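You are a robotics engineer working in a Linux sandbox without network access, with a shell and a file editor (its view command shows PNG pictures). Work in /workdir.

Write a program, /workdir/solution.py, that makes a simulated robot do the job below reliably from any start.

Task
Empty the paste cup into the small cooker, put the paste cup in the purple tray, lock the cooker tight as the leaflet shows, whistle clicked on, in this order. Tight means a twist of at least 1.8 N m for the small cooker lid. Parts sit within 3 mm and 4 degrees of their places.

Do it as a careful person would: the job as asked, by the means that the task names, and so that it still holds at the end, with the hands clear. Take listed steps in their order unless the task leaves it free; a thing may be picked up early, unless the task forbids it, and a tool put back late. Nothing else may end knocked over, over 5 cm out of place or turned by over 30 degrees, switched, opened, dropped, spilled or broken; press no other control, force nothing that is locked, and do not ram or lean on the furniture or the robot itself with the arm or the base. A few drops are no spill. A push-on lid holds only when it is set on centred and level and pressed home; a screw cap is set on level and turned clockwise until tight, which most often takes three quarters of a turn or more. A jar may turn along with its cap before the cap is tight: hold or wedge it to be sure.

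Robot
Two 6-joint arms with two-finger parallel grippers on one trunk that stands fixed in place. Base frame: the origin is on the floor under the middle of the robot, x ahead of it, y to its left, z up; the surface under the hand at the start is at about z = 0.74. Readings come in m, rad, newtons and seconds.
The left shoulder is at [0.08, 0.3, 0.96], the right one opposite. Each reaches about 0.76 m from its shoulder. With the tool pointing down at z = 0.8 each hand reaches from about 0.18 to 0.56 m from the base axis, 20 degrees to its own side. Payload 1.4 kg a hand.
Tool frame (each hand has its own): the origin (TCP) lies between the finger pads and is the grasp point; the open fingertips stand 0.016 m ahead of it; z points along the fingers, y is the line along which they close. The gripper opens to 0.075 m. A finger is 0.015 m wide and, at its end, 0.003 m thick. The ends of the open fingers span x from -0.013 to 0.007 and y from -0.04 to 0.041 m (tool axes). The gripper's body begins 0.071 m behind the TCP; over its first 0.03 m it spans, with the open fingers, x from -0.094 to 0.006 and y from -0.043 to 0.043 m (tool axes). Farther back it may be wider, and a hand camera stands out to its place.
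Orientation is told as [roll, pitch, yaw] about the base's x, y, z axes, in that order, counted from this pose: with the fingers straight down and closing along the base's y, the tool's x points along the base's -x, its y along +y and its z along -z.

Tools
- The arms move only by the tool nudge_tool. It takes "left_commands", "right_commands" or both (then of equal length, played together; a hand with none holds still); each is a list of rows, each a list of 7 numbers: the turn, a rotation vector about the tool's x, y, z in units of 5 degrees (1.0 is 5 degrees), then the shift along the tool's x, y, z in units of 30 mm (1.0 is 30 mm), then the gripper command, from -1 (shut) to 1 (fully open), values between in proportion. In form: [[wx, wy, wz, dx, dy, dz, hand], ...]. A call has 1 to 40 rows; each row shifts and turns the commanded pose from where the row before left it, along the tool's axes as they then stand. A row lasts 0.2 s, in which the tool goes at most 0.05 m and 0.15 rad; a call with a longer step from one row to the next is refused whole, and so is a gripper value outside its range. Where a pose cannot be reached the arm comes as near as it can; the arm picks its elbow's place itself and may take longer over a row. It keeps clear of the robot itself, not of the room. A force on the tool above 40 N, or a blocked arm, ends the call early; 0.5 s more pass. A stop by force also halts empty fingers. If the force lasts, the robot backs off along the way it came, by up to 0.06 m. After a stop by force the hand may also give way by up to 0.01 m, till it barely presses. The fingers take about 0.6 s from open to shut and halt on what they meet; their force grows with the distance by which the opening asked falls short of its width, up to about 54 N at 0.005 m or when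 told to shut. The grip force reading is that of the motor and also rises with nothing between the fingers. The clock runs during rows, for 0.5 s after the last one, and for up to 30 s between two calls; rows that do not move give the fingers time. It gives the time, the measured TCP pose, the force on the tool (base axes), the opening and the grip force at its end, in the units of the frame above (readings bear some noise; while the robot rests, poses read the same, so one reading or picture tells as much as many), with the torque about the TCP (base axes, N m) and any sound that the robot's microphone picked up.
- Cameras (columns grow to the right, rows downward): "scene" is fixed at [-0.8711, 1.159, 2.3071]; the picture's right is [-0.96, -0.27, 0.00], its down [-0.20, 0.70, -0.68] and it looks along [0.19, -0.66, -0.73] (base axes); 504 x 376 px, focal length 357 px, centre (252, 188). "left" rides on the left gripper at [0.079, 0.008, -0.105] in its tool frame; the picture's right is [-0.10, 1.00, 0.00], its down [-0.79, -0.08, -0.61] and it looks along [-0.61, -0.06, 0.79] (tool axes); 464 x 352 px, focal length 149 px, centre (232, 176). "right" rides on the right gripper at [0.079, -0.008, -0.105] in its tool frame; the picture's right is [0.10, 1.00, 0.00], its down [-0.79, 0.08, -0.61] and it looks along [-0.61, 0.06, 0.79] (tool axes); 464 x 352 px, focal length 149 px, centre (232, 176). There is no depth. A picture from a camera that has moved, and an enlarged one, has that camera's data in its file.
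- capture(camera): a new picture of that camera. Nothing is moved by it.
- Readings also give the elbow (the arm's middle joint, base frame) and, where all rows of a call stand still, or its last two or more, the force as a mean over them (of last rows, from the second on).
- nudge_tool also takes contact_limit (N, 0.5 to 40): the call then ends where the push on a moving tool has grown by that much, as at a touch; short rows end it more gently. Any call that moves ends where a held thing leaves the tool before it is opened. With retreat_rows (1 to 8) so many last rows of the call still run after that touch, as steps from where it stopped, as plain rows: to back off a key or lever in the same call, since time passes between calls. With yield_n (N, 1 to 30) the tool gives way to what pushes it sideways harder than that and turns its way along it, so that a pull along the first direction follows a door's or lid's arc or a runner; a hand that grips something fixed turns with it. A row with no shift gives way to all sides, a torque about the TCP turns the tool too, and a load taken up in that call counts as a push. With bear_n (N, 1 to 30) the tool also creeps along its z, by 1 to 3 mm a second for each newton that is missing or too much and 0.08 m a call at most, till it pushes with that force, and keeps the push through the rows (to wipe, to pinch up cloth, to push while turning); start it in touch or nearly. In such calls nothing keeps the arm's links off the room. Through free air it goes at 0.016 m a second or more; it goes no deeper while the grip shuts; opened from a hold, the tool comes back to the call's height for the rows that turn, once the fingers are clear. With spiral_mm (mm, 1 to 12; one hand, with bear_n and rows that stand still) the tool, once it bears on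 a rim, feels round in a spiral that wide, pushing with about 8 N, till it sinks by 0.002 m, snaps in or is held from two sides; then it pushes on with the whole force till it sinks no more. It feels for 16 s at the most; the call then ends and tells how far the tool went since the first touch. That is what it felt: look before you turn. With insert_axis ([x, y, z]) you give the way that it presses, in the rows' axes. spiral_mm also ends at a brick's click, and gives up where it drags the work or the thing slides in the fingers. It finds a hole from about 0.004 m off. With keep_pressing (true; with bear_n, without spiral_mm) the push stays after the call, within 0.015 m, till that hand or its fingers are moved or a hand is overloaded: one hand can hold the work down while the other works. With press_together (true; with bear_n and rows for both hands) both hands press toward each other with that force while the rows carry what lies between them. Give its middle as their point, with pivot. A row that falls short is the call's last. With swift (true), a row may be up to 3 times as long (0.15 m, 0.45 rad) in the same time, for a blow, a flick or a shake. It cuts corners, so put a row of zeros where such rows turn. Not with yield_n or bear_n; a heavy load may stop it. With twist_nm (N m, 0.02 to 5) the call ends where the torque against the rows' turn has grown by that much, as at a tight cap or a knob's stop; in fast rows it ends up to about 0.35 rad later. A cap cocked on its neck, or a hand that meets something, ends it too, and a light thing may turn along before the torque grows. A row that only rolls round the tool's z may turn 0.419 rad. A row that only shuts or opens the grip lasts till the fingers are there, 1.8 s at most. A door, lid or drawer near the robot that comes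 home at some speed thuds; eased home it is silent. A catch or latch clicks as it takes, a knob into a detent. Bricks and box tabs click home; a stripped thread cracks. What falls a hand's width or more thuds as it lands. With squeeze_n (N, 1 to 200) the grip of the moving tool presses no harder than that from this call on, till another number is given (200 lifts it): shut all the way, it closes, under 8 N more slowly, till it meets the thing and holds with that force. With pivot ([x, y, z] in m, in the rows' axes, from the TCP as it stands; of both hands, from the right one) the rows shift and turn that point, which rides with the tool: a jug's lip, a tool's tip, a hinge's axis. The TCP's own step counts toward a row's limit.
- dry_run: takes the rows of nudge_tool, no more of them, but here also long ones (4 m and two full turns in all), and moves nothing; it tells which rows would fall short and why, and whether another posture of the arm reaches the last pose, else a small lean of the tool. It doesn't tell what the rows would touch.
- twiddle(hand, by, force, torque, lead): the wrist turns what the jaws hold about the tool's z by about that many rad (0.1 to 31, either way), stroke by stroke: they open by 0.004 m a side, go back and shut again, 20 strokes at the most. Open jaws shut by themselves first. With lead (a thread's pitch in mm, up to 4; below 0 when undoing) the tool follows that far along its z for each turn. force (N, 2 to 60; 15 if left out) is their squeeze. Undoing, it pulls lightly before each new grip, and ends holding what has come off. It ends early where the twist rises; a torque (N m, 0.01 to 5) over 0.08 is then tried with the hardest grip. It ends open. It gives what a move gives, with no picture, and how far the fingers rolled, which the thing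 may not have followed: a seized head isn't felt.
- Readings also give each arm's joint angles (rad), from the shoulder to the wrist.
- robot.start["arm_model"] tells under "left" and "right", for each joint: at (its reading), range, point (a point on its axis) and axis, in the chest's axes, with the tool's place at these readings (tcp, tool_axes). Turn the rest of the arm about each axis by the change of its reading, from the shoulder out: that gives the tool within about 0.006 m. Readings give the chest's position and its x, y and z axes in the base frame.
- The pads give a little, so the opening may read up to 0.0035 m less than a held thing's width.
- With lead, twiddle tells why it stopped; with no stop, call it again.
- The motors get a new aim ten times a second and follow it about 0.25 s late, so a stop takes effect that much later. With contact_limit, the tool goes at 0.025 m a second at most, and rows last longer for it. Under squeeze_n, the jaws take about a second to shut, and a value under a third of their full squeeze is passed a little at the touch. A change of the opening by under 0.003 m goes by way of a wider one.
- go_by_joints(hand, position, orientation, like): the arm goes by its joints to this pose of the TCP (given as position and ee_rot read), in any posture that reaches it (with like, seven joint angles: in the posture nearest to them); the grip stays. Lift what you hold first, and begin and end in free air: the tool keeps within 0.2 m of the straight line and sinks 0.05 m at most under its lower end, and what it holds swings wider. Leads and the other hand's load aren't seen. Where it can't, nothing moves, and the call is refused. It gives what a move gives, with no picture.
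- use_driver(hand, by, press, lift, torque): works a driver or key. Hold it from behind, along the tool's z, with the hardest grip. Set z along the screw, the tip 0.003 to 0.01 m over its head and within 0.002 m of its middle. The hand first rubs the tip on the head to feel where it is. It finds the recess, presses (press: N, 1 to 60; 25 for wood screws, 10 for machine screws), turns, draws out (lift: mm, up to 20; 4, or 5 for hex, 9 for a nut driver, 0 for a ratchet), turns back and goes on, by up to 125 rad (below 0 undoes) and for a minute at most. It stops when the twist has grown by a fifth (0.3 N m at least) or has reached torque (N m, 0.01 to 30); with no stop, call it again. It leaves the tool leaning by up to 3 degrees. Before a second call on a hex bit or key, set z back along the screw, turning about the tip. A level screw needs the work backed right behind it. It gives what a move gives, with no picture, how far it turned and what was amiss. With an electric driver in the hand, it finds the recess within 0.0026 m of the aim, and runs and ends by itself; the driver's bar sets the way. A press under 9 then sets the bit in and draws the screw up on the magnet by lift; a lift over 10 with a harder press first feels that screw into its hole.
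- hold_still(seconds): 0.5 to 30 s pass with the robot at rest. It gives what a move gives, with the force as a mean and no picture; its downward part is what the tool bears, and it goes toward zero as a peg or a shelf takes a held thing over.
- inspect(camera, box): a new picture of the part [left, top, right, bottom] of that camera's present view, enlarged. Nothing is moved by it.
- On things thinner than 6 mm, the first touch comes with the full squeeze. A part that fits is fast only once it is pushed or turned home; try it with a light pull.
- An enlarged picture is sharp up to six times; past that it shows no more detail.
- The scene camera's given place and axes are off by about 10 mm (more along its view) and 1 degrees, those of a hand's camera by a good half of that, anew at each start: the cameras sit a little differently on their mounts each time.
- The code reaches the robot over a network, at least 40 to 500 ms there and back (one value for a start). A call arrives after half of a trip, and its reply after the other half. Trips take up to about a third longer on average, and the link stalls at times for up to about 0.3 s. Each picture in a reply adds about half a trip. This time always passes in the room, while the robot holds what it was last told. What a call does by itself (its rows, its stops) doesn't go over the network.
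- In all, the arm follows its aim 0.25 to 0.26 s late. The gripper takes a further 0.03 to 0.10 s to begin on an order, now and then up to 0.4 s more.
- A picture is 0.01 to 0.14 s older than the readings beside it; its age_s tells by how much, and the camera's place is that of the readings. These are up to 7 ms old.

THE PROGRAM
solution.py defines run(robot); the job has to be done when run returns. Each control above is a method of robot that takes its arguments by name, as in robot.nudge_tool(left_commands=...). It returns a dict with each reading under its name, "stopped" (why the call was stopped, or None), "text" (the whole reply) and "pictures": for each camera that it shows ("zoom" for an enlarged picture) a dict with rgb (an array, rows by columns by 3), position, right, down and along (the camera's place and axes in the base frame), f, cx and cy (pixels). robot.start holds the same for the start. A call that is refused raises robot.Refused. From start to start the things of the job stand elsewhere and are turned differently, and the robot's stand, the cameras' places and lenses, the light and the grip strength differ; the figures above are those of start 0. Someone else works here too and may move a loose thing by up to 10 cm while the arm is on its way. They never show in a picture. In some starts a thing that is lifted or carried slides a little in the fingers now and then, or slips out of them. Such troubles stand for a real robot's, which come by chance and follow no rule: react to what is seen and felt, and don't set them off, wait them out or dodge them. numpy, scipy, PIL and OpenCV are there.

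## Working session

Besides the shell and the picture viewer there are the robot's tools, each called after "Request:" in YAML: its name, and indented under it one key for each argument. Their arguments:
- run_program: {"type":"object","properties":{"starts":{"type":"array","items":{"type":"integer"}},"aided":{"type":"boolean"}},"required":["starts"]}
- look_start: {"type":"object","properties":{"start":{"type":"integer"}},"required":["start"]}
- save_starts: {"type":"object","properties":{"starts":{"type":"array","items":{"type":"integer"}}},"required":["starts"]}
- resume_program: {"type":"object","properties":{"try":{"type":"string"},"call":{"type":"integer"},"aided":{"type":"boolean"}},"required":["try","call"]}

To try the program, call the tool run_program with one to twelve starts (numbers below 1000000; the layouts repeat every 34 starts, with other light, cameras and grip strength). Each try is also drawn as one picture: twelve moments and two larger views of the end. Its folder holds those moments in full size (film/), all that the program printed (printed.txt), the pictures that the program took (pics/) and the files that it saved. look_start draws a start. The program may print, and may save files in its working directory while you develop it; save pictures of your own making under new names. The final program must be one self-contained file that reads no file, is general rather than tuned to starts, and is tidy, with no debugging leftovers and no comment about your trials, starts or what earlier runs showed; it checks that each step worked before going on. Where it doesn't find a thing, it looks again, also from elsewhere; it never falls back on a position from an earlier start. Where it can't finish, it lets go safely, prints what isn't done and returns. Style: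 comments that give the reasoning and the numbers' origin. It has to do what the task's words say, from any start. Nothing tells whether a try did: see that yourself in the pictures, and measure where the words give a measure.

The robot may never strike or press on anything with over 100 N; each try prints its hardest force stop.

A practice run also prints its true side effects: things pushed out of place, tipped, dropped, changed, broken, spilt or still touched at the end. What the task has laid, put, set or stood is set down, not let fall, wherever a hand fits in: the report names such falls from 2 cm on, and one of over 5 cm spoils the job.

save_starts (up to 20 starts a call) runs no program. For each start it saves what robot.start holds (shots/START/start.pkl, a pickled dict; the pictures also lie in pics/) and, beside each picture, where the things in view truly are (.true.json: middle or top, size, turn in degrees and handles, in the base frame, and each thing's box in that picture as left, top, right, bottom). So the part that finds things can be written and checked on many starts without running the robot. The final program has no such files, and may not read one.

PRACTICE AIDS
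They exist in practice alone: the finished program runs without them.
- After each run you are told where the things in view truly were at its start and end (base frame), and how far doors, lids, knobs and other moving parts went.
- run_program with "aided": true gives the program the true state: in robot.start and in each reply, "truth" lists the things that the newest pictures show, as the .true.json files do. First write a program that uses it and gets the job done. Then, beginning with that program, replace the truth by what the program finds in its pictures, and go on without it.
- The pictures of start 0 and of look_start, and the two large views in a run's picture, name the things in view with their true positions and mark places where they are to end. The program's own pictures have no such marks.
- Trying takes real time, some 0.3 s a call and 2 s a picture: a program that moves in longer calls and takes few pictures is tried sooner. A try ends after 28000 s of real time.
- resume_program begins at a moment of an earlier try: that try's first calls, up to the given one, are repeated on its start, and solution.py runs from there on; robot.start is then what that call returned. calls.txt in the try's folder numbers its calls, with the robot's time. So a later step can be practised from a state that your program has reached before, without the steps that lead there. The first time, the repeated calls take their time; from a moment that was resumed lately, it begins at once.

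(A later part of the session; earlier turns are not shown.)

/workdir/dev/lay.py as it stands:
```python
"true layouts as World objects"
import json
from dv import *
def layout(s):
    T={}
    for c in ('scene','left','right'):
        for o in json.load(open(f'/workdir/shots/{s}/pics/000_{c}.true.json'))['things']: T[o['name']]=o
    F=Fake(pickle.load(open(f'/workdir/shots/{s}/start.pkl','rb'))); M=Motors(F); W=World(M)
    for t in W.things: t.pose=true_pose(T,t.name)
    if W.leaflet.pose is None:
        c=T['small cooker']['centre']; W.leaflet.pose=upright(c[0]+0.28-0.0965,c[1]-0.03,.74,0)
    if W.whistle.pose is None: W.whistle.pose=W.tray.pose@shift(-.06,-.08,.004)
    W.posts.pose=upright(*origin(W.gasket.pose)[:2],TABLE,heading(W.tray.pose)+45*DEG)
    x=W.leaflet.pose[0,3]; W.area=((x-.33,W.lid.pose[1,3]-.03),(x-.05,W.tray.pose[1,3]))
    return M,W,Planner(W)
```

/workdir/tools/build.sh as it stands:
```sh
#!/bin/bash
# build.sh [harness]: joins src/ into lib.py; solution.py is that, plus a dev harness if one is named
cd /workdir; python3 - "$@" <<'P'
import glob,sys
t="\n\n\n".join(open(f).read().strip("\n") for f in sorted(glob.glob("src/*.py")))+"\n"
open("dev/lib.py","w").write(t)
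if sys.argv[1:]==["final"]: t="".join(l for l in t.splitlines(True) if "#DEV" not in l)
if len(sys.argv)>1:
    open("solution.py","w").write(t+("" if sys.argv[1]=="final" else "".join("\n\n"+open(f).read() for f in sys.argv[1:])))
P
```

```bash
cd /workdir; cat src/40_vision.py | sed -n 1,260p
```

```text
# -------------------------------------------------------------------- vision

class Picture:
    """A hand camera's picture, its colour features, and the parts of it that the arms cover."""

    def __init__(self, data, arm, arms):
        self.arm, self.focal, self.centre = arm, data["f"], np.array([data["cx"], data["cy"]])
        self.angles = arm.q - arm.offset
        rgb = data["rgb"].astype(np.float32)
        self.size = np.array(rgb.shape[1::-1])
        self.colour = cv2.GaussianBlur(rgb / 255, (0, 0), 0.7)
        # Log ratios of the channels do not change with brightness; the added 12 calms the noise in the dark.
        # Wood has red/blue near e^0.8 and red/green near e^0.45; a colour cast moves these by about 0.1.
        red, green, blue = np.moveaxis(np.log(cv2.GaussianBlur(rgb, (0, 0), 0.8) + 12), -1, 0)
        greenish, bright = green - (red + blue) / 2, np.maximum(np.maximum(red, green), blue)
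        grey = np.clip((0.5 - np.hypot(red - blue, 1.7 * greenish)) / 0.35, 0, 1)
        yellow = (greenish - 0.1) / 0.2
        self.features = np.clip(np.dstack([
            grey, (blue - green - 0.08) / 0.25, yellow, np.maximum(grey, yellow), (red - green - 0.6) / 0.3,
            (5.3 - bright) / 1.3, grey * (bright - 4.5) / 0.5, np.maximum(grey, (4.6 - bright) / 0.6), 0 * grey]), 0, 1)
        self.free = np.full(rgb.shape[:2], np.inf, np.float32)  # the depth up to which each pixel's view is free
        for each in arms:
            for part in arm_parts(each, each.q, each.width)[:4 if each is arm else None]:
                self.cover(part, 0.002 if each is arm else 0.008)

    def cover(self, part, margin):
        corners = np.array(list(itertools.product((-0.75, 0.75), repeat=3)))
        points = (part[:, None, :3] + (part[:, None, 3:] + margin) * corners).reshape(-1, 3)
        pixels, depth = self.project(invert(self.arm.camera()), points)
        if (depth > 0.02).sum() > 2:
            hull = cv2.convexHull(pixels[depth > 0.02].astype(np.int32))
            covered = cv2.fillConvexPoly(np.zeros(self.free.shape, np.uint8), hull, 1) > 0
            self.free[covered] = np.minimum(self.free[covered], depth.min())

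    def project(self, view, points):
        """Pixels and depths of points; `view` is their frame as seen from the camera."""
        points = place(view, points)
        depth = points[..., 2]
        return self.centre + self.focal * points[..., :2] / np.maximum(depth, 0.005)[..., None], depth

    def index(self, pixels):
        column, row = np.moveaxis(np.clip(pixels, 0, self.size - 1).astype(int), -1, 0)
        return row, column

    def shows(self, pixels, depth):
        inside = ((pixels > 2) & (pixels < self.size - 2)).all(-1)
        return inside & (depth > 0.02) & (depth < self.free[self.index(pixels)])

    def feature(self, pixels, which):
        return self.features[(*self.index(pixels), np.asarray(which, int))]

    def spot_score(self, view, spots, least=0.55):
        """How well the colours fit a thing at each of many places; zero where less than a share of it shows."""
        score, enough = 0, True
        for which, points, weight in spots:
            pixels, depth = self.project(view, points)
            shown = self.shows(pixels, depth)
            score = score + weight * (self.feature(pixels, which) * shown).sum(-1) / np.maximum(shown.sum(-1), 1)
            enough = enough & (shown.mean(-1) > least)
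        return score * enough

    def contrast(self, view, rows, wide=1.0):
        """How much more of its feature lies inside each edge point than outside it."""
        step = rows[:, 3:6] * rows[:, 10:] * wide
        inner, outer = (self.project(view, rows[:, :3] + way * step)[0] for way in (-1, 1))
        change = length(self.colour[self.index(inner)] - self.colour[self.index(outer)])
        return self.feature(inner, rows[:, 9]) - self.feature(outer, rows[:, 9]) + np.minimum(change, 0.25)

    def find_edges(self, view, rows, reach, count):
        """The clearest edges that cross the outline's normals within `reach` pixels.

        Gives the outline's pixels and normals, and for each edge its offset and a quality from 0 to 1.
        """
        pixels, _ = self.project(view, rows[:, :3])
        outward, along = (self.project(view, rows[:, :3] + 1e-4 * rows[:, k:k + 3])[0] - pixels for k in (3, 6))
        along = unit(along)
        normal = along[:, ::-1] * [1, -1]
        normal *= np.sign((normal * outward).sum(1))[:, None]
        way = np.arange(-reach - 2, reach + 2.01, 0.5)
        line = pixels[:, None] + way[:, None] * normal[:, None]
        # Three lines side by side calm the grain and blur the edges that run askew.
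        colour = np.mean([cv2.remap(self.colour, (line + side * along[:, None] - 0.5).astype(np.float32), None,
                                    cv2.INTER_LINEAR, borderMode=cv2.BORDER_REPLICATE) for side in (-1.5, 0, 1.5)], 0)
        slope = length(colour[:, 2:] - colour[:, :-2])
        before, here, after = slope[:, 2:-4], slope[:, 3:-3], slope[:, 4:-2]
        feature = self.feature(line, rows[:, 9:10])
        likely = np.clip(0.35 + 0.25 * (rows[:, 9:10] == ANY) + 2 * (feature[:, :-8] - feature[:, 8:]), 0.1, 1)
        quality = np.minimum(np.sqrt(here / 0.06), 1) * likely * (here >= np.maximum(before, after)) * (here > 0.015)
        offset = way[4:-4] + 0.25 * (before - after) / np.minimum(before - 2 * here + after, -1e-9)
        best = np.argsort(-quality, axis=1)[:, :count]
        return pixels, normal, *(np.take_along_axis(values, best, 1) for values in (offset, quality))

    def slopes(self, view, rows, normal):
        """How many pixels each outline point goes along its normal for small moves of the thing."""
        pixels, _ = self.project(view @ small_move(1e-6 * np.eye(7, 6)), rows[:, :3])
        return ((pixels[:6] - pixels[6]) * normal).sum(-1).T / 1e-6

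    def noise(self, view, rows):
        """The expected miss of each outline point in pixels: edges are good to 0.3 px, and shapes to 0.3 mm."""
        return np.hypot(0.3, 0.0003 * self.focal / self.project(view, rows[:, :3])[1])


def nearest(offset, quality, guess, width):
    """For guessed offsets of the outline points: the edge that suits each best, and how well it does."""
    suits = quality * np.exp(-0.5 * ((offset - guess[..., None]) / width[:, None])**2)
    return offset[np.arange(len(offset)), suits.argmax(-1)], suits.max(-1)


def adjoint(pose):
    """Turns a small move in the pose's own axes into spin and velocity at the base origin."""
    axes = pose[:3, :3]
    return np.hstack([screws(axes.T, origin(pose)), np.vstack([0 * axes, axes])])


def spread(tilt, yaw, sideways, height):
    """A pose's standard deviations, from degrees and mm."""
    return np.array([tilt * DEG, tilt * DEG, yaw * DEG, sideways / 1000, sideways / 1000, height / 1000])


def slip(swing, slide, firm=0.3):
    """Standard deviations in tool axes for a held thing, which mostly swings (degrees) and slides (mm) on the pads."""
    return np.r_[np.array([firm, 1, firm]) * swing * DEG, np.array([1, firm / 2, 1]) * slide / 1000]


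DRIFT = 0.15 * DEG  # of a joint's error over a move of one rad, as the cameras measure it
EVIDENCE = 60.0  # the log likelihood of an outline that lies on clear edges all round
DOUBT = 5.0  # and what must be gained before a thing is believed to have shifted


class World:
    """What is known of the things and of the arms' errors: one Kalman filter.

    The motors' readings are off by degrees, but the things have known sizes and stand on a level table.
    So each picture tells both where a thing is and how the camera, and with it the hand, truly stands.
    """

    def __init__(self, motors):
        self.robot, self.arms = motors.robot, motors.arms
        self.things = make_things()
        self.tray, self.pot, self.lid, self.cup, self.gasket, self.whistle, self.posts, self.leaflet = self.things
        keys = [*self.things, *itertools.product(self.arms, ("joints", "foot", "mount"))]
        self.slot = {key: slice(6 * i, 6 * i + 6) for i, key in enumerate(keys)}
        self.cov = np.zeros((6 * len(keys), 6 * len(keys)))
        self.random = np.random.default_rng(0)
        self.lenses = motors.robot.start["pictures"]
        self.area = None  # corners of a part of the table that is known to be there
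        for arm in self.arms:
            # The stated errors: 2 to 6 degrees for the hand, mostly from the wrist; about 5 mm and 0.5 degrees
            # for its camera. Yet the fingertips start only some millimetres off, so the errors cancel there.
            both = np.r_[self.slot[arm, "joints"], self.slot[arm, "foot"]]
            alone = np.r_[np.array([0.4, 1.0, 0.7, 3.2, 1.5, 3.0]) * DEG, spread(0.8, 0, 15, 8) + 1e-6]
            tip = (adjoint(invert(arm.tool())) @ self.motion(arm))[3:, both]
            self.cov[np.ix_(both, both)] = np.linalg.inv(np.diag(alone**-2) + tip.T @ tip / 0.0035**2)
            self.loosen((arm, "mount"), spread(0.4, 0.4, 3.5, 6))

    def held(self, arm):
        return next((thing for thing in self.things if thing.parent is arm), None)

    def loosen(self, key, deviation):
        """Add to the uncertainty of a part of the state; a thing's is given in base axes, or if held in the tool's."""
        root = np.diag(deviation)
        if isinstance(key, Thing):
            root = adjoint(invert(key.pose if key.holder() else attitude(key.world()))) @ root
            root[2] *= key.turns  # a round thing's spin neither shows nor matters
        self.cov[self.slot[key], self.slot[key]] += root @ root.T

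    def put(self, thing, pose, deviation, parent=None):
        """Start a thing's estimate anew at a pose in the base frame."""
        thing.parent, thing.pose = parent, np.eye(4)
        thing.pose = invert(thing.world()) @ pose
        self.cov[self.slot[thing]] = self.cov[:, self.slot[thing]] = 0
        self.loosen(thing, deviation)

    def couple(self, pose, angle):
        """The lid is on, at a pose and some angle short of locked. It now places the pot, which it mostly hides."""
        self.put(self.lid, upright(*origin(pose)[:2], TABLE + LID_SEAT, heading(pose)), spread(0.3, 3, 4, 0.5))
        self.put(self.pot, self.lid.pose @ upright(0, 0, -LID_SEAT, -angle), spread(0, 3, 0.3, 0.3), self.lid)

    def motion(self, body):
        """How an arm's tool or a thing moves with each number of the state."""
        motion = np.zeros((6, len(self.cov)))
        if isinstance(body, Arm):
            motion[:, self.slot[body, "joints"]] = body.screws()
            motion[:, self.slot[body, "foot"]] = adjoint(body.foot)
        elif body is not None:
            motion = self.motion(body.parent)
            if body in self.slot:
                motion[:, self.slot[body]] = adjoint(body.world())
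        return motion

    def view_motion(self, arm, thing):
        """How a thing moves before a camera with each number of the state, in the thing's own axes."""
        camera = self.motion(arm)
        camera[:, self.slot[arm, "mount"]] = adjoint(arm.camera())
        return adjoint(invert(thing.world())) @ (self.motion(thing) - camera)

    def view_cov(self, arm, thing):
        motion = self.view_motion(arm, thing)
        return motion @ self.cov @ motion.T

    def state(self):
        return [(arm.offset, arm.foot, arm.mount) for arm in self.arms], [thing.pose for thing in self.things]

    def set_state(self, state, change=None):
        change = np.zeros(len(self.cov)) if change is None else change
        for arm, (offset, foot, mount) in zip(self.arms, state[0]):
            offset = offset + change[self.slot[arm, "joints"]]
            arm.q, arm.offset = arm.q + offset - arm.offset, offset
            arm.foot = foot @ small_move(change[self.slot[arm, "foot"]])
            arm.mount = mount @ small_move(change[self.slot[arm, "mount"]])
        for thing, pose in zip(self.things, state[1]):
            thing.pose = None if pose is None else pose @ small_move(change[self.slot[thing]])

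    def visible(self, picture, thing, pose):
        """The outline rows of a thing at a pose that nothing hides, and their share of all rows."""
        eye = origin(picture.arm.camera())
        rows = thing.outline(place(invert(pose), eye[None])[0])
        if thing.parent is self.lid and thing is self.pot:
            rows = rows[rows[:, 2] < LID_SEAT]
        pixels, depth = picture.project(invert(picture.arm.camera()) @ pose, rows[:, :3])
        shown = picture.shows(pixels, depth)
        points = place(pose, rows[:, :3])
        towards = (eye - points) / length(eye - points)[:, None]
        rays = points[:, None] + towards[:, None] * np.r_[0.006:0.06:0.004, 0.06:0.2:0.008][:, None]
        front = ((eye - rays) * towards[:, None]).sum(-1) > 0
        for other in self.things if thing.solids else ():
            if other.pose is not None and other.edges and other is not self.tray:
                gap = other.distance(place(invert(pose if other is thing else other.world()), rays))
                shown &= ~(front & (gap < (-0.002 if other is thing else 0.001))).any(1)
        return rows[shown], shown.mean()

    def match(self, picture, thing, pose, cov):
        """Search near a pose for the one whose outline lies on edges best. Gives it and its log likelihood."""
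        values, axes = np.linalg.eigh(cov)
        scale, best = axes * np.sqrt(np.maximum(values, 0)), np.zeros(6)  # moves count in units of the expected error
        for scatter in (1.2, 0.3):
            moved = pose @ small_move(scale @ best)
            rows, share = self.visible(picture, thing, moved)
            if share < 0.2:
                return pose, 0.0
            view, rows = invert(picture.arm.camera()) @ moved, rows[::1 + len(rows) // 150]
            noise, normal = picture.noise(view, rows), picture.find_edges(view, rows, 1, 1)[1]
            slopes = picture.slopes(view, rows, normal) @ scale
            reach = min(2.5 * scatter * length(slopes).max() + 3 * noise.max(), 60)
            offset, quality = picture.find_edges(view, rows, reach, 8)[2:]
            offset = offset + (slopes @ best)[:, None]
            # Many random starts are drawn onto the nearest edges, and the worse half is dropped each time.
            tries = best + scatter * np.insert(self.random.normal(size=(511, 6)), 0, 0, axis=0)
            for count, wide in zip((128, 64, 32, 16, 8, 4, 2, 1), (5, 4, 3, 3, 2, 2, 1.6, 1.6)):
                width = wide * noise + 0.02 * (wide - 1.6) * reach
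                target, suits = nearest(offset, quality, tries @ slopes.T, width)
                scores = EVIDENCE * suits.mean(1) - length(tries)**2 / 2
                keep = np.argsort(-scores)[:count]
                pull = slopes.T * (EVIDENCE / len(rows) * suits[keep] / width**2)[:, None]
                tries = np.linalg.solve(np.eye(6) + pull @ slopes, pull @ target[keep, :, None])[..., 0]
            best = tries[0]
        return pose @ small_move(scale @ best), scores.max()

    def fit(self, picture, thing, pose, least):
        """Update the filter from the edges along a thing's outline at `pose`.
```

```bash
cd /workdir; cat src/40_vision.py | sed -n 261,500p
```

```text
        Gives the share of the outline that fits; or zero, and changes nothing, if that share, or its
        product with the contrast, is below the `least`.
        """
        arm, state, change = picture.arm, self.state(), np.zeros(len(self.cov))
        rows, _ = self.visible(picture, thing, pose)
        view = invert(arm.camera()) @ pose
        if len(rows) < 14:
            return 0.0
        noise = picture.noise(view, rows)
        for _ in range(3):
            pixels, normal, offset, quality = picture.find_edges(view, rows, 5 * noise.max(), 4)
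            offset, suits = nearest(offset, quality, 0 * noise, 2 * noise)
            pixels = pixels + offset[:, None] * normal
            # Neighbouring points err alike, so a thing counts as 30 points at most, and all of its edges
            # may lie a little too far out together.
            weight = suits / noise**2 * min(1, 30 / len(rows))
            weights = np.diag(weight) - np.outer(weight, weight) / (weight.sum() + 1 / noise.mean()**2)
            for _ in range(2):
                view = invert(arm.camera()) @ thing.world()
                misses = ((pixels - picture.project(view, rows[:, :3])[0]) * normal).sum(1)
                slopes = picture.slopes(view, rows, normal) @ self.view_motion(arm, thing)
                gain = np.linalg.solve(np.eye(len(change)) + self.cov @ slopes.T @ weights @ slopes, self.cov)
                change = gain @ slopes.T @ weights @ (misses + slopes @ change)
                self.set_state(state, change)
            view = invert(arm.camera()) @ thing.world()
        # Body and handle must each fit, else a thing that was turned would pass for unchanged.
        support, contrast = (suits > 0.05) & (abs(offset) < 2.5 * noise), picture.contrast(view, rows)
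        far = (length(rows[:, :2]) > 0.095) & thing.turns
        fits = all(support[part].mean() > least[0] and support[part].mean() * contrast[part].mean() > least[1]
                   for part in (far, ~far) if part.sum() > 10)
        surprise = change @ np.linalg.pinv(self.cov, hermitian=True, rcond=1e-12) @ change
        self.note = [(round(support[part].mean(), 2), round(contrast[part].mean(), 2)) for part in (~far, far) if part.sum() > 10], round(surprise)  #DEV
        if not fits or surprise > 40:  # six free numbers should give about 6
            self.set_state(state)
            return 0.0
        self.cov = (gain + gain.T) / 2
        return support.mean()

    def shoot(self, arm, box=None):
        reply = self.robot.capture(camera=arm.name) if box is None else self.robot.inspect(camera=arm.name, box=box)
        for each in self.arms:
            # The errors change somewhat with the posture, and a joint that has moved may lie elsewhere in its play.
            drift = DRIFT * np.sqrt(min(each.travel.max(), 1.5))
            self.loosen((each, "joints"), np.hypot(drift, 0.7 * np.minimum(each.travel, PLAY)))
            each.travel = np.zeros(6)
        return Picture(next(iter(reply["pictures"].values())), arm, self.arms)

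    def calibrate(self, arm):
        """Measure the camera's mount from the outline of the open fingers."""
        picture, fingers = self.shoot(arm, [116, 120, 348, 296]), make_fingers(arm)
        picture.free[:] = np.inf
        pose, _ = self.match(picture, fingers, fingers.world(), self.view_cov(arm, fingers))
        return self.fit(picture, fingers, pose, (0.42, 0.08))

    def frame(self, arm, things):
        """The part of a camera's view that holds some things, enlarged four times at the most."""
        lens = self.lenses[arm.name]
        points = np.vstack([place(invert(arm.camera()) @ thing.world(), thing.skin) for thing in things])
        pixels = [lens["cx"], lens["cy"]] + lens["f"] * points[:, :2] / np.maximum(points[:, 2:], 0.03)
        size = np.array(lens["rgb"].shape[1::-1])
        low, high = np.clip([pixels.min(0) - 14, pixels.max(0) + 14], 0, size)
        half = size * np.clip(((high - low) / size).max(), 0.25, 1) / 2
        middle = np.clip((low + high) / 2, half, size - half)
        return [int(corner) for corner in (*(middle - half), *(middle + half))]

    def track(self, picture, thing, slacks, elsewhere=()):
        """Measure a thing close to where it is believed to be, allowing it each of some ever larger shifts.

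        The largest is also tried from some poses `elsewhere`. A shift is believed only if the outline then fits better.
        """
        cov, here, options = self.cov, thing.world(), []
        for rank, start in enumerate([here] * len(slacks) + list(elsewhere)):
            self.cov, rank = cov.copy(), min(rank, len(slacks))
            self.loosen(thing, slacks[min(rank, len(slacks) - 1)])
            pose, score = self.match(picture, thing, start, self.view_cov(picture.arm, thing))
            options.append((score - DOUBT * rank, pose, self.cov, start, rank))
        self.scores = [round(option[0] + DOUBT * option[4]) for option in options]  #DEV
        before, (_, pose, self.cov, start, rank) = thing.pose, max(options, key=lambda option: option[0])
        thing.pose = before @ invert(here) @ start
        if self.fit(picture, thing, pose, (0.42 if rank < 2 else 0.62, 0.08)):
            return True
        thing.pose, self.cov = before, cov
        return False

    def in_tray(self, points):
        local = (points - origin(self.tray.world())) @ self.tray.world()[:3, :2]
        return (abs(local) < TRAY_HALF).all(-1)

    def floor(self, points):
        """The height of what lies under some points: the table, the tray's floor or the cooker."""
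        height = np.full(points.shape[:-1], TABLE)
        if self.tray.pose is not None:
            height += TRAY_FLOOR * self.in_tray(points)
        if self.pot.pose is not None:
            out = length((points - origin(self.pot.world()))[..., :2])
            height += np.interp(out, COOKER_RADII, SHUT_TOP if self.pot.parent is self.lid else OPEN_TOP)
        return height

    def place_leaflet(self, pictures):
        """Put the leaflet where its colours fit best in several pictures, since glare may mislead in any one."""
        feet = shift(np.arange(0.3, 0.9, 0.01)[:, None], np.arange(-0.6, 0.6, 0.015), TABLE).reshape(-1, 4, 4)
        views = [invert(each.arm.tool(each.angles + each.arm.offset) @ each.arm.mount) @ feet for each in pictures]
        score = sum(each.spot_score(view, self.leaflet.spots, 0.15) for each, view in zip(pictures, views))
        self.leaflet.pose = feet[score.argmax()]
        self.scores = score.max() / len(pictures), score[length(origin(feet - self.leaflet.pose)) > 0.1].max() / len(pictures)  #DEV

    def candidates(self, picture, thing, stances, spots):
        """The few places and stances at which the colours fit a thing best; close to its last place, if it has one."""
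        camera, xs, ys = picture.arm.camera(), np.arange(0.15, 0.85, 0.006), np.arange(-0.8, 0.75, 0.006)
        feet, eye = shift(xs[:, None], ys, TABLE), origin(camera)
        if thing.side:
            feet[..., 2, 3] = self.floor(origin(feet))
        # Seen more than about 50 degrees off the vertical, things are too flat to tell apart.
        near = length(origin(feet @ stances[0]) - eye) < 1.6 * (eye[2] - TABLE)
        if thing.pose is not None:
            near &= length(origin(feet - thing.world())[..., :2]) < 0.25
        views, each = invert(camera) @ feet[near], np.zeros((len(stances), *near.shape), np.float32)
        for scores, stance in zip(each, stances):
            scores[near] = picture.spot_score(views @ stance, spots)
        scores, found = each.max(0), []
        peaks = np.argwhere((scores == cv2.dilate(scores, np.ones((11, 11)))) & (scores > 0.2))
        for i, j in sorted(peaks, key=lambda peak: -scores[tuple(peak)])[:8]:
            stance = stances[each[:, i, j].argmax()]
            # The leaflet's drawings can look like the things, so what is seen against it does not count.
            top = origin(feet[i, j] @ stance @ shift(z=0 if thing.turns else thing.skin[:, 2].max()))
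            sight = eye + (top - eye) * np.linspace(0.5, (eye[2] - TABLE) / (eye[2] - top[2]), 30)[:, None]
            if self.leaflet.distance(place(invert(self.leaflet.pose), sight)).min() > 0.002:
                found.append((scores[i, j], feet[i, j], stance))
        return [(foot, stance) for score, foot, stance in found[:3] if score > found[0][0] - 0.25]

    def tumbled(self, picture, thing):
        """The few poses at which a flat thing that has fallen fits best.

        It lies within some 10 cm of where it was, turned little but tilted any way, and rests on what is under
        it. Random poses are improved by ever smaller random steps, and the worse of them are dropped each time.
        """
        last, camera = thing.lost if thing.pose is None else thing.world(), invert(picture.arm.camera())
        rows, skin = thing.outline(UP + 0.01)[::4], thing.skin[::2]
        steps = np.array([0.05, 0.05, 0.5, 0.5, 0.3 * thing.turns])  # m along x and y, rad about x, y and z
        tries = np.tile([*origin(last)[:2], 0, 0, heading(last)], (1500, 1))
        for scatter, keep in zip((1, 0.25, 0.15, 0.1, 0.06, 0.04, 0.02), (250, 120, 60, 40, 20, 20, 20)):
            tries = tries[:, None] + scatter * steps * np.insert(self.random.normal(size=(len(tries), 29, 5)), 0, 0, 1)
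            x, y, roll, pitch, yaw = np.moveaxis(tries, -1, 0)
            poses = shift(x, y) @ turn(0, roll) @ turn(1, pitch) @ turn(2, yaw)
            points = place(poses, skin)
            poses[..., 2, 3] = (self.floor(points) - points[..., 2]).max(-1)
            # With marks to go by, a faint edge counts as much as a clear one, and at first from farther off.
            views, wide, most = camera @ poses, *((min(1 + 4 * scatter, 2), 0.4) if thing.marks else (1, 1.25))
            edges = np.clip(picture.contrast(views, rows, wide), 0, most)
            scores = (edges * picture.shows(*picture.project(views, rows[:, :3]))).mean(-1)
            scores += picture.spot_score(views, thing.marks)
            kept = np.argsort(-scores.max(1))[:keep]
            tries, poses = (each[kept, scores[kept].argmax(1)] for each in (tries, poses))
        found = []
        self.top = scores.max()  #DEV
        for pose in poses:
            if all(length(place(pose - better, thing.skin * thing.turns)).max() > 0.015 for better in found):
                found.append(pose)
        return found[:4]

    def guesses(self, picture, thing):
        """Rough poses of a thing in a picture, each with how far it may be from resting just so."""
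        height = GASKET_REST * (thing is self.gasket) + LID_SEAT * (thing is self.pot.parent)
        # All else stands level on its floor, but the gasket may be on its posts, off them, or askew.
        play = spread(1.5, 0, 0, 6) if thing is self.gasket else spread(0.2, 0, 0, 0.3)
        level = self.candidates(picture, thing, shift(z=[height]), thing.spots)
        found = [(foot @ stance, play) for foot, stance in level]
        if thing.turns:
            found = [(self.best_heading(picture, thing, pose), play) for pose, play in found]
        if thing.handled and thing.side:
            # The colours tell its heading poorly, and it may rest on its body or tip toward its top.
            for foot, stance in self.candidates(picture, thing, thing.stances, thing.side):
                found += [(foot @ turn(2, yaw * DEG) @ stance, spread(5, 12, 4, 2)) for yaw in (0, 35, -35, 180)]
        elif thing.handled:
            found += [(pose, spread(5, 0, 0, 9)) for pose in self.tumbled(picture, thing)]
        if thing.handled and thing is self.whistle:  # it may have dropped onto the pin of the locked lid
            found.append((self.lid.world() @ shift(z=WHISTLE_SEAT + 0.002), spread(2, 0, 0, 2)))
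        return found

    def best_heading(self, picture, thing, pose):
        camera, turned = picture.arm.camera(), pose @ turn(2, np.arange(0, 360, 4) * DEG)
        outlines = [thing.outline(origin(eye)) for eye in invert(turned) @ camera]
        return turned[np.argmax([
            picture.contrast(view, rows, 1.5) @ picture.shows(*picture.project(view, rows[:, :3]))
            for view, rows in zip(invert(camera) @ turned, outlines)])]

    def detect(self, picture, thing):
        """Search the whole picture for a thing and start its estimate anew. Most of it has to show."""
        before, found = (thing.pose, thing.parent, self.cov.copy()), []
        for guess, play in self.guesses(picture, thing):
            self.put(thing, guess, np.zeros(6))
            axes = adjoint(attitude(guess))
            cov = axes @ self.view_cov(picture.arm, thing) @ axes.T
            cov[3:5], cov[:, 3:5] = 0, 0  # the search has already taken up the camera's sideways error
            cov += np.diag((play + spread(0, 4, 12 if thing is self.tray else 7, 0))**2)
            pose, evidence = self.match(picture, thing, guess, axes.T @ cov @ axes)
            rows, share = self.visible(picture, thing, pose)
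            if share > 0.2:
                view = invert(picture.arm.camera()) @ pose
                contrast = picture.contrast(view, rows).mean()
                marks = picture.spot_score(view, thing.marks) * thing.handled
                found.append((contrast + evidence / EVIDENCE + 2 * marks, contrast, marks, pose, guess, play))
        self.scores = [(f[0] - f[1] - 2 * f[2], f[1], f[2], round(lean(f[4]) / DEG)) for f in sorted(found, key=lambda f: -f[0])[:3]]  #DEV
        _, contrast, marks, pose, guess, play = max(found, key=lambda each: each[0], default=[0] * 6)
        if contrast > (0.8 if thing is self.tray else 0.35) or marks > 0.45:
            # What the match has changed in height and tilt is the camera's error rather than the thing's.
            rest = upright(*origin(pose)[:2], guess[2, 3], heading(pose @ invert(guess))) @ attitude(guess)
            self.put(thing, rest, play + spread(0, 10, 50, 0))
            rows, share = self.visible(picture, thing, pose)
            whole = share > 0.55 and (not thing.turns or (rows[:, 0] > 0.095).sum() > 14)
            # The best of a whole picture fits by chance to some degree, so a new find must fit well or show its marks.
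            if whole and self.fit(picture, thing, pose, (0.42, 0.08) if marks > 0.45 else (0.62, 0.22)):
                thing.fallen |= bool(lean(rest) > 15 * DEG or thing.handled and rest[2, 3] > TABLE + 0.05)
                return True
        thing.pose, thing.parent, self.cov = before
        return False

    def find(self, picture, thing):
        """Measure a thing if it is as it was or has shifted a little; else, if it should show, search for it."""
        if thing.pose is None:
            return self.detect(picture, thing)
        if thing.holder():  # a tall thing can slide down a long way and still hang in the fingers
            lower = shift(z=-np.arange(0.012, 0.5 * thing.size, 0.012)) @ thing.world() if thing.side else ()
            return self.track(picture, thing, [slip(0.7, 0.3), slip(4, 3), slip(12, 9)], lower)
        share = self.visible(picture, thing, thing.world())[1]
        if share < 0.2:
            return False
        if thing.parent is self.lid:  # the pot can only turn under it, and the whistle sits on its axis
            turned = self.lid.world() @ upright(0, 0, -LID_SEAT, np.arange(-40, 11, 10) * DEG) if thing.turns else ()
            return self.track(picture, thing, [spread(0, 0.5, 0, 0), spread(0, 6, 0, 0)], turned)
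        slacks = [spread(0, 0.3, 0.4, 0), spread(0.5, 4, 5, 0.5)][:1 + (share > 0.45)]
        return self.track(picture, thing, slacks) or share > 0.45 and self.detect(picture, thing)
```

```bash
cd /workdir && cp -r src old/src_l && tools/build.sh final && python3 -m py_compile solution.py && grep -c DEV solution.py; wc solution.py; awk 'length>120' solution.py | wc -l; OMP_NUM_THREADS=1 timeout 300 python3 dev/mock.py 32 0 2>&1 | tail -20
```

```text
0
  2268  15716 124734 solution.py
0
32 t377 c157 p55 C32 g0.0 L74 l3.0/25.0 w2.3  | The lid is locked; the twist read 2.7 N m. The whistle has clicked on. OK 
0 t343 c138 p48 C32 g0.7 l3.1/26.2 w2.3  | The lid is locked; the twist read 2.7 N m. The whistle has clicked on. OK 
```

Request:
run_program:
  starts: [202,203,204,205,206,207,208,209,210,211,212,213]
  aided: false

```text
start 202: the program ran to its end; ended at 361 s after 185 calls; force stops 0; side effects: none; picture: runs/046_start202/film.png
truly, at the start (base frame, m): paste cup middle [0.466, -0.221, 0.776], turned -169.0 degrees; small cooker middle [0.548, -0.072, 0.794], turned 3.0 degrees; kanji tray top [0.556, 0.258, 0.744], turned -77.0 degrees; gasket middle [0.609, 0.27, 0.757], turned -77.0 degrees; small cooker lid middle [0.529, -0.492, 0.765], turned 73.0 degrees; red-topped whistle middle [0.46, 0.298, 0.759], turned 103.0 degrees; purple tray middle [0.556, 0.258, 0.747], turned -77.0 degrees
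truly, at the end (base frame, m): paste cup middle [0.465, 0.172, 0.78], turned -126.0 degrees; small cooker middle [0.548, -0.073, 0.794], turned 2.0 degrees; kanji tray top [0.556, 0.258, 0.744], turned -77.0 degrees; small cooker lid middle [0.555, -0.071, 0.862], turned 3.0 degrees
The lid is locked; the twist read 2.3 N m.
The whistle has clicked on.
All steps are done.

start 203: the program ran to its end; ended at 267 s after 158 calls; force stops 0; side effects: none; picture: runs/046_start203/film.png
truly, at the start (base frame, m): paste cup middle [0.402, -0.157, 0.776], turned -7.0 degrees; small cooker middle [0.479, 0.023, 0.794], turned 176.0 degrees; kanji tray top [0.509, 0.32, 0.744], turned -86.0 degrees; gasket middle [0.564, 0.324, 0.757], turned -86.0 degrees; small cooker lid middle [0.483, -0.323, 0.765], turned -176.0 degrees; red-topped whistle middle [0.42, 0.374, 0.759], turned 94.0 degrees; purple tray middle [0.509, 0.32, 0.747], turned -86.0 degrees
truly, at the end (base frame, m): paste cup middle [0.412, 0.252, 0.78], turned 37.0 degrees; small cooker middle [0.478, 0.023, 0.794], turned 174.0 degrees; kanji tray top [0.509, 0.32, 0.744], turned -86.0 degrees; small cooker lid middle [0.47, 0.023, 0.862], turned 174.0 degrees; red-topped whistle middle [0.532, 0.017, 0.889], turned 59.0 degrees; purple tray middle [0.509, 0.32, 0.747], turned -86.0 degrees
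The lid is locked; the twist read 3.3 N m.
The whistle has clicked on.
All steps are done.

start 204: the program ran to its end; ended at 356 s after 200 calls; force stops 0; side effects: none; picture: runs/046_start204/film.png
truly, at the start (base frame, m): paste cup middle [0.437, -0.315, 0.776], turned -90.0 degrees; small cooker middle [0.509, -0.157, 0.794], turned 150.0 degrees; kanji tray top [0.491, 0.119, 0.744], turned -93.0 degrees; gasket middle [0.546, 0.115, 0.757], turned -93.0 degrees; small cooker lid middle [0.468, -0.527, 0.765], turned -145.0 degrees; red-topped whistle middle [0.41, 0.184, 0.759], turned 87.0 degrees; purple tray middle [0.491, 0.119, 0.747], turned -93.0 degrees; leaflet middle [0.787, -0.185, 0.873], turned -90.0 degrees
truly, at the end (base frame, m): paste cup middle [0.393, 0.064, 0.78], turned -60.0 degrees; small cooker middle [0.508, -0.157, 0.794], turned 141.0 degrees; kanji tray top [0.491, 0.119, 0.744], turned -93.0 degrees; small cooker lid middle [0.502, -0.153, 0.862], turned 142.0 degrees; red-topped whistle middle [0.448, 0.103, 0.759], turned 78.0 degrees
Trouble: the cup is not where it was.
The lid is locked; the twist read 3.2 N m.
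Trouble: the whistle is not where it was.
Trouble: the whistle is not where it was.
Trouble: the lid is not where it was.
Trouble: the whistle is not where it was.
Trouble: the whistle is not where it was.
Trouble: the whistle is not where it was.
Not done: click the whistle on; see that the cup still stands in the tray.

start 205: the program ran to its end; ended at 371 s after 199 calls; force stops 0; side effects: none; picture: runs/046_start205/film.png
truly, at the start (base frame, m): paste cup middle [0.46, -0.208, 0.776], turned -113.0 degrees; small cooker middle [0.488, -0.067, 0.794], turned 1.0 degrees; kanji tray top [0.471, 0.299, 0.744], turned 178.0 degrees; gasket middle [0.469, 0.244, 0.757], turned 178.0 degrees; small cooker lid middle [0.519, -0.365, 0.765], turned -178.0 degrees; red-topped whistle middle [0.533, 0.382, 0.759], turned -2.0 degrees; purple tray middle [0.471, 0.299, 0.747], turned 178.0 degrees; leaflet middle [0.787, -0.085, 0.873], turned -90.0 degrees
truly, at the end (base frame, m): paste cup middle [0.411, 0.407, 0.78], turned -47.0 degrees; small cooker middle [0.49, -0.067, 0.794], turned -4.0 degrees; kanji tray top [0.471, 0.299, 0.744], turned 178.0 degrees; small cooker lid middle [0.498, -0.067, 0.862], turned -4.0 degrees; purple tray middle [0.471, 0.299, 0.747], turned 178.0 degrees
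The lid is locked; the twist read 3.1 N m.
The whistle has clicked on.
All steps are done.

start 206: the program ran to its end; ended at 341 s after 202 calls; force stops 0; side effects: none; picture: runs/046_start206/film.png
truly, at the start (base frame, m): paste cup middle [0.444, -0.33, 0.776], turned -97.0 degrees; small cooker middle [0.509, -0.157, 0.794], turned 150.0 degrees; kanji tray top [0.479, 0.125, 0.744], turned 89.0 degrees; gasket middle [0.424, 0.126, 0.757], turned 89.0 degrees; small cooker lid middle [0.52, -0.529, 0.765], turned -172.0 degrees; red-topped whistle middle [0.563, 0.064, 0.759], turned -91.0 degrees; purple tray middle [0.479, 0.125, 0.747], turned 89.0 degrees; leaflet middle [0.787, -0.185, 0.873], turned -90.0 degrees
truly, at the end (base frame, m): paste cup middle [0.597, 0.148, 0.78], turned -86.0 degrees; small cooker middle [0.507, -0.157, 0.794], turned 138.0 degrees; kanji tray top [0.479, 0.125, 0.744], turned 89.0 degrees; small cooker lid middle [0.488, -0.156, 0.863], turned 150.0 degrees; red-topped whistle middle [0.54, -0.186, 0.896], turned -122.0 degrees
The lid is locked; the twist read 3.5 N m.
The whistle has clicked on.
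All steps are done.

start 207: the program ran to its end; ended at 498 s after 255 calls; force stops 0; side effects: none; picture: runs/046_start207/film.png
truly, at the start (base frame, m): paste cup middle [0.408, -0.316, 0.776], turned -90.0 degrees; small cooker middle [0.45, -0.155, 0.794], turned 152.0 degrees; kanji tray top [0.503, 0.22, 0.744], turned -176.0 degrees; gasket middle [0.507, 0.165, 0.757], turned -176.0 degrees; small cooker lid middle [0.434, -0.514, 0.765], turned -26.0 degrees; red-topped whistle middle [0.557, 0.308, 0.759], turned 4.0 degrees; purple tray middle [0.503, 0.22, 0.747], turned -176.0 degrees; leaflet middle [0.737, -0.185, 0.873], turned -90.0 degrees
truly, at the end (base frame, m): paste cup middle [0.441, 0.32, 0.78], turned -31.0 degrees; small cooker middle [0.446, -0.154, 0.794], turned 141.0 degrees; kanji tray top [0.503, 0.22, 0.744], turned -176.0 degrees; small cooker lid middle [0.44, -0.149, 0.862], turned 141.0 degrees; red-topped whistle middle [0.489, -0.188, 0.889], turned -110.0 degrees
The lid is locked; the twist read 3.5 N m.
The whistle has clicked on.
All steps are done.

start 208: the program ran to its end; ended at 298 s after 174 calls; force stops 0; side effects: none; picture: runs/046_start208/film.png
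truly, at the start (base frame, m): paste cup middle [0.378, -0.295, 0.776], turned -91.0 degrees; small cooker middle [0.459, -0.107, 0.794], turned 150.0 degrees; kanji tray top [0.444, 0.246, 0.744], turned -171.0 degrees; gasket middle [0.453, 0.192, 0.757], turned -171.0 degrees; small cooker lid middle [0.454, -0.471, 0.765], turned 176.0 degrees; red-topped whistle middle [0.49, 0.34, 0.759], turned 9.0 degrees; purple tray middle [0.444, 0.246, 0.747], turned -171.0 degrees; leaflet middle [0.737, -0.135, 0.873], turned -90.0 degrees
truly, at the end (base frame, m): paste cup middle [0.372, 0.305, 0.78], turned -62.0 degrees; small cooker middle [0.458, -0.11, 0.794], turned 138.0 degrees; kanji tray top [0.444, 0.246, 0.744], turned -171.0 degrees; small cooker lid middle [0.451, -0.106, 0.862], turned 139.0 degrees; red-topped whistle middle [0.498, -0.147, 0.889], turned -11.0 degrees; purple tray middle [0.444, 0.246, 0.747], turned -171.0 degrees
The lid is locked; the twist read 3.1 N m.
The whistle has clicked on.
All steps are done.

start 209: the program ran to its end; ended at 419 s after 214 calls; force stops 0; side effects: none; picture: runs/046_start209/film.png
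truly, at the start (base frame, m): paste cup middle [0.458, -0.315, 0.776], turned -94.0 degrees; small cooker middle [0.464, -0.131, 0.794], turned 179.0 degrees; kanji tray top [0.533, 0.192, 0.744], turned -173.0 degrees; gasket middle [0.54, 0.138, 0.757], turned -173.0 degrees; small cooker lid middle [0.482, -0.557, 0.765], turned 127.0 degrees; red-topped whistle middle [0.582, 0.284, 0.759], turned 7.0 degrees; purple tray middle [0.533, 0.192, 0.747], turned -173.0 degrees; leaflet middle [0.788, -0.211, 0.873], turned -88.0 degrees
truly, at the end (base frame, m): paste cup middle [0.466, 0.252, 0.78], turned -38.0 degrees; small cooker middle [0.464, -0.134, 0.794], turned 165.0 degrees; kanji tray top [0.533, 0.192, 0.744], turned -173.0 degrees; small cooker lid middle [0.457, -0.132, 0.862], turned 166.0 degrees; red-topped whistle middle [0.517, -0.148, 0.889], turned -128.0 degrees
The lid is locked; the twist read 3.1 N m.
Trouble: the whistle is not where it was.
The whistle has clicked on.
All steps are done.

start 210: the program ran to its end; ended at 449 s after 237 calls; force stops 0; side effects: none; picture: runs/046_start210/film.png
truly, at the start (base frame, m): paste cup middle [0.361, -0.23, 0.776], turned -79.0 degrees; small cooker middle [0.409, -0.057, 0.794], turned 150.0 degrees; kanji tray top [0.46, 0.363, 0.744], turned 99.0 degrees; gasket middle [0.405, 0.354, 0.757], turned 99.0 degrees; small cooker lid middle [0.456, -0.487, 0.765], turned -8.0 degrees; red-topped whistle middle [0.553, 0.317, 0.759], turned -81.0 degrees; purple tray middle [0.46, 0.363, 0.747], turned 99.0 degrees; leaflet middle [0.687, -0.085, 0.873], turned -90.0 degrees
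truly, at the end (base frame, m): paste cup middle [0.559, 0.436, 0.78], turned -6.0 degrees; small cooker middle [0.406, -0.058, 0.794], turned 144.0 degrees; kanji tray top [0.46, 0.363, 0.744], turned 99.0 degrees; small cooker lid middle [0.399, -0.054, 0.862], turned 145.0 degrees; purple tray middle [0.46, 0.363, 0.747], turned 99.0 degrees
Trouble: stopped in row 13 (right hand): the held thing left the tool; the commanded pose is now the measured one.
Trouble: the lid is not tight.
The lid is locked; the twist read 3.4 N m.
The whistle has clicked on.
All steps are done.

start 211: the program ran to its end; ended at 439 s after 243 calls; force stops 0; side effects: none; picture: runs/046_start211/film.png
truly, at the start (base frame, m): paste cup middle [0.443, -0.171, 0.776], turned -85.0 degrees; small cooker middle [0.503, -0.011, 0.794], turned 153.0 degrees; kanji tray top [0.537, 0.408, 0.744], turned 101.0 degrees; gasket middle [0.483, 0.397, 0.757], turned 101.0 degrees; small cooker lid middle [0.501, -0.331, 0.765], turned 176.0 degrees; red-topped whistle middle [0.632, 0.365, 0.759], turned -79.0 degrees; purple tray middle [0.537, 0.408, 0.747], turned 101.0 degrees
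truly, at the end (base frame, m): paste cup middle [0.629, 0.491, 0.78], turned -4.0 degrees; small cooker middle [0.502, -0.011, 0.794], turned 150.0 degrees; kanji tray top [0.537, 0.408, 0.744], turned 101.0 degrees; small cooker lid middle [0.495, -0.008, 0.862], turned 151.0 degrees; purple tray middle [0.537, 0.408, 0.747], turned 101.0 degrees
Trouble: the gasket has left its seat.
Trouble: the grasp has missed the gasket.
The lid is locked; the twist read 3.7 N m.
The whistle has clicked on.
All steps are done.

start 212: the program ran to its end; ended at 487 s after 242 calls; force stops 0; side effects: none; picture: runs/046_start212/film.png
truly, at the start (base frame, m): paste cup middle [0.419, -0.271, 0.776], turned 165.0 degrees; small cooker middle [0.405, -0.082, 0.794], turned -169.0 degrees; kanji tray top [0.43, 0.248, 0.744], turned -157.0 degrees; gasket middle [0.451, 0.198, 0.757], turned -157.0 degrees; small cooker lid middle [0.441, -0.5, 0.765], turned 33.0 degrees; red-topped whistle middle [0.453, 0.35, 0.759], turned 23.0 degrees; purple tray middle [0.43, 0.248, 0.747], turned -157.0 degrees; leaflet middle [0.723, -0.112, 0.873], turned -88.0 degrees
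truly, at the end (base frame, m): paste cup middle [0.332, 0.327, 0.78], turned -133.0 degrees; small cooker middle [0.404, -0.084, 0.794], turned -173.0 degrees; kanji tray top [0.43, 0.248, 0.744], turned -157.0 degrees; small cooker lid middle [0.396, -0.086, 0.862], turned -172.0 degrees; red-topped whistle middle [0.458, -0.077, 0.889], turned 1.0 degrees; purple tray middle [0.43, 0.248, 0.747], turned -157.0 degrees
Trouble: the gasket is not where it was.
Trouble: the lid is not where it was.
The whistle has clicked on.
All steps are done.

start 213: the program ran to its end; ended at 378 s after 210 calls; force stops 0; side effects: none; picture: runs/046_start213/film.png
truly, at the start (base frame, m): paste cup middle [0.437, -0.315, 0.776], turned -90.0 degrees; small cooker middle [0.509, -0.157, 0.794], turned 150.0 degrees; kanji tray top [0.565, 0.213, 0.744], turned -109.0 degrees; gasket middle [0.617, 0.195, 0.757], turned -109.0 degrees; small cooker lid middle [0.515, -0.448, 0.765], turned 180.0 degrees; red-topped whistle middle [0.503, 0.297, 0.759], turned 71.0 degrees; purple tray middle [0.565, 0.213, 0.747], turned -109.0 degrees; leaflet middle [0.787, -0.185, 0.873], turned -90.0 degrees
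truly, at the end (base frame, m): paste cup middle [0.442, 0.188, 0.78], turned -39.0 degrees; small cooker middle [0.508, -0.161, 0.794], turned 133.0 degrees; kanji tray top [0.565, 0.213, 0.744], turned -109.0 degrees; small cooker lid middle [0.502, -0.156, 0.862], turned 135.0 degrees; red-topped whistle middle [0.546, -0.201, 0.889], turned 41.0 degrees
Trouble: the lid is not where it was.
The lid is locked; the twist read 3.2 N m.
The whistle has clicked on.
All steps are done.
```

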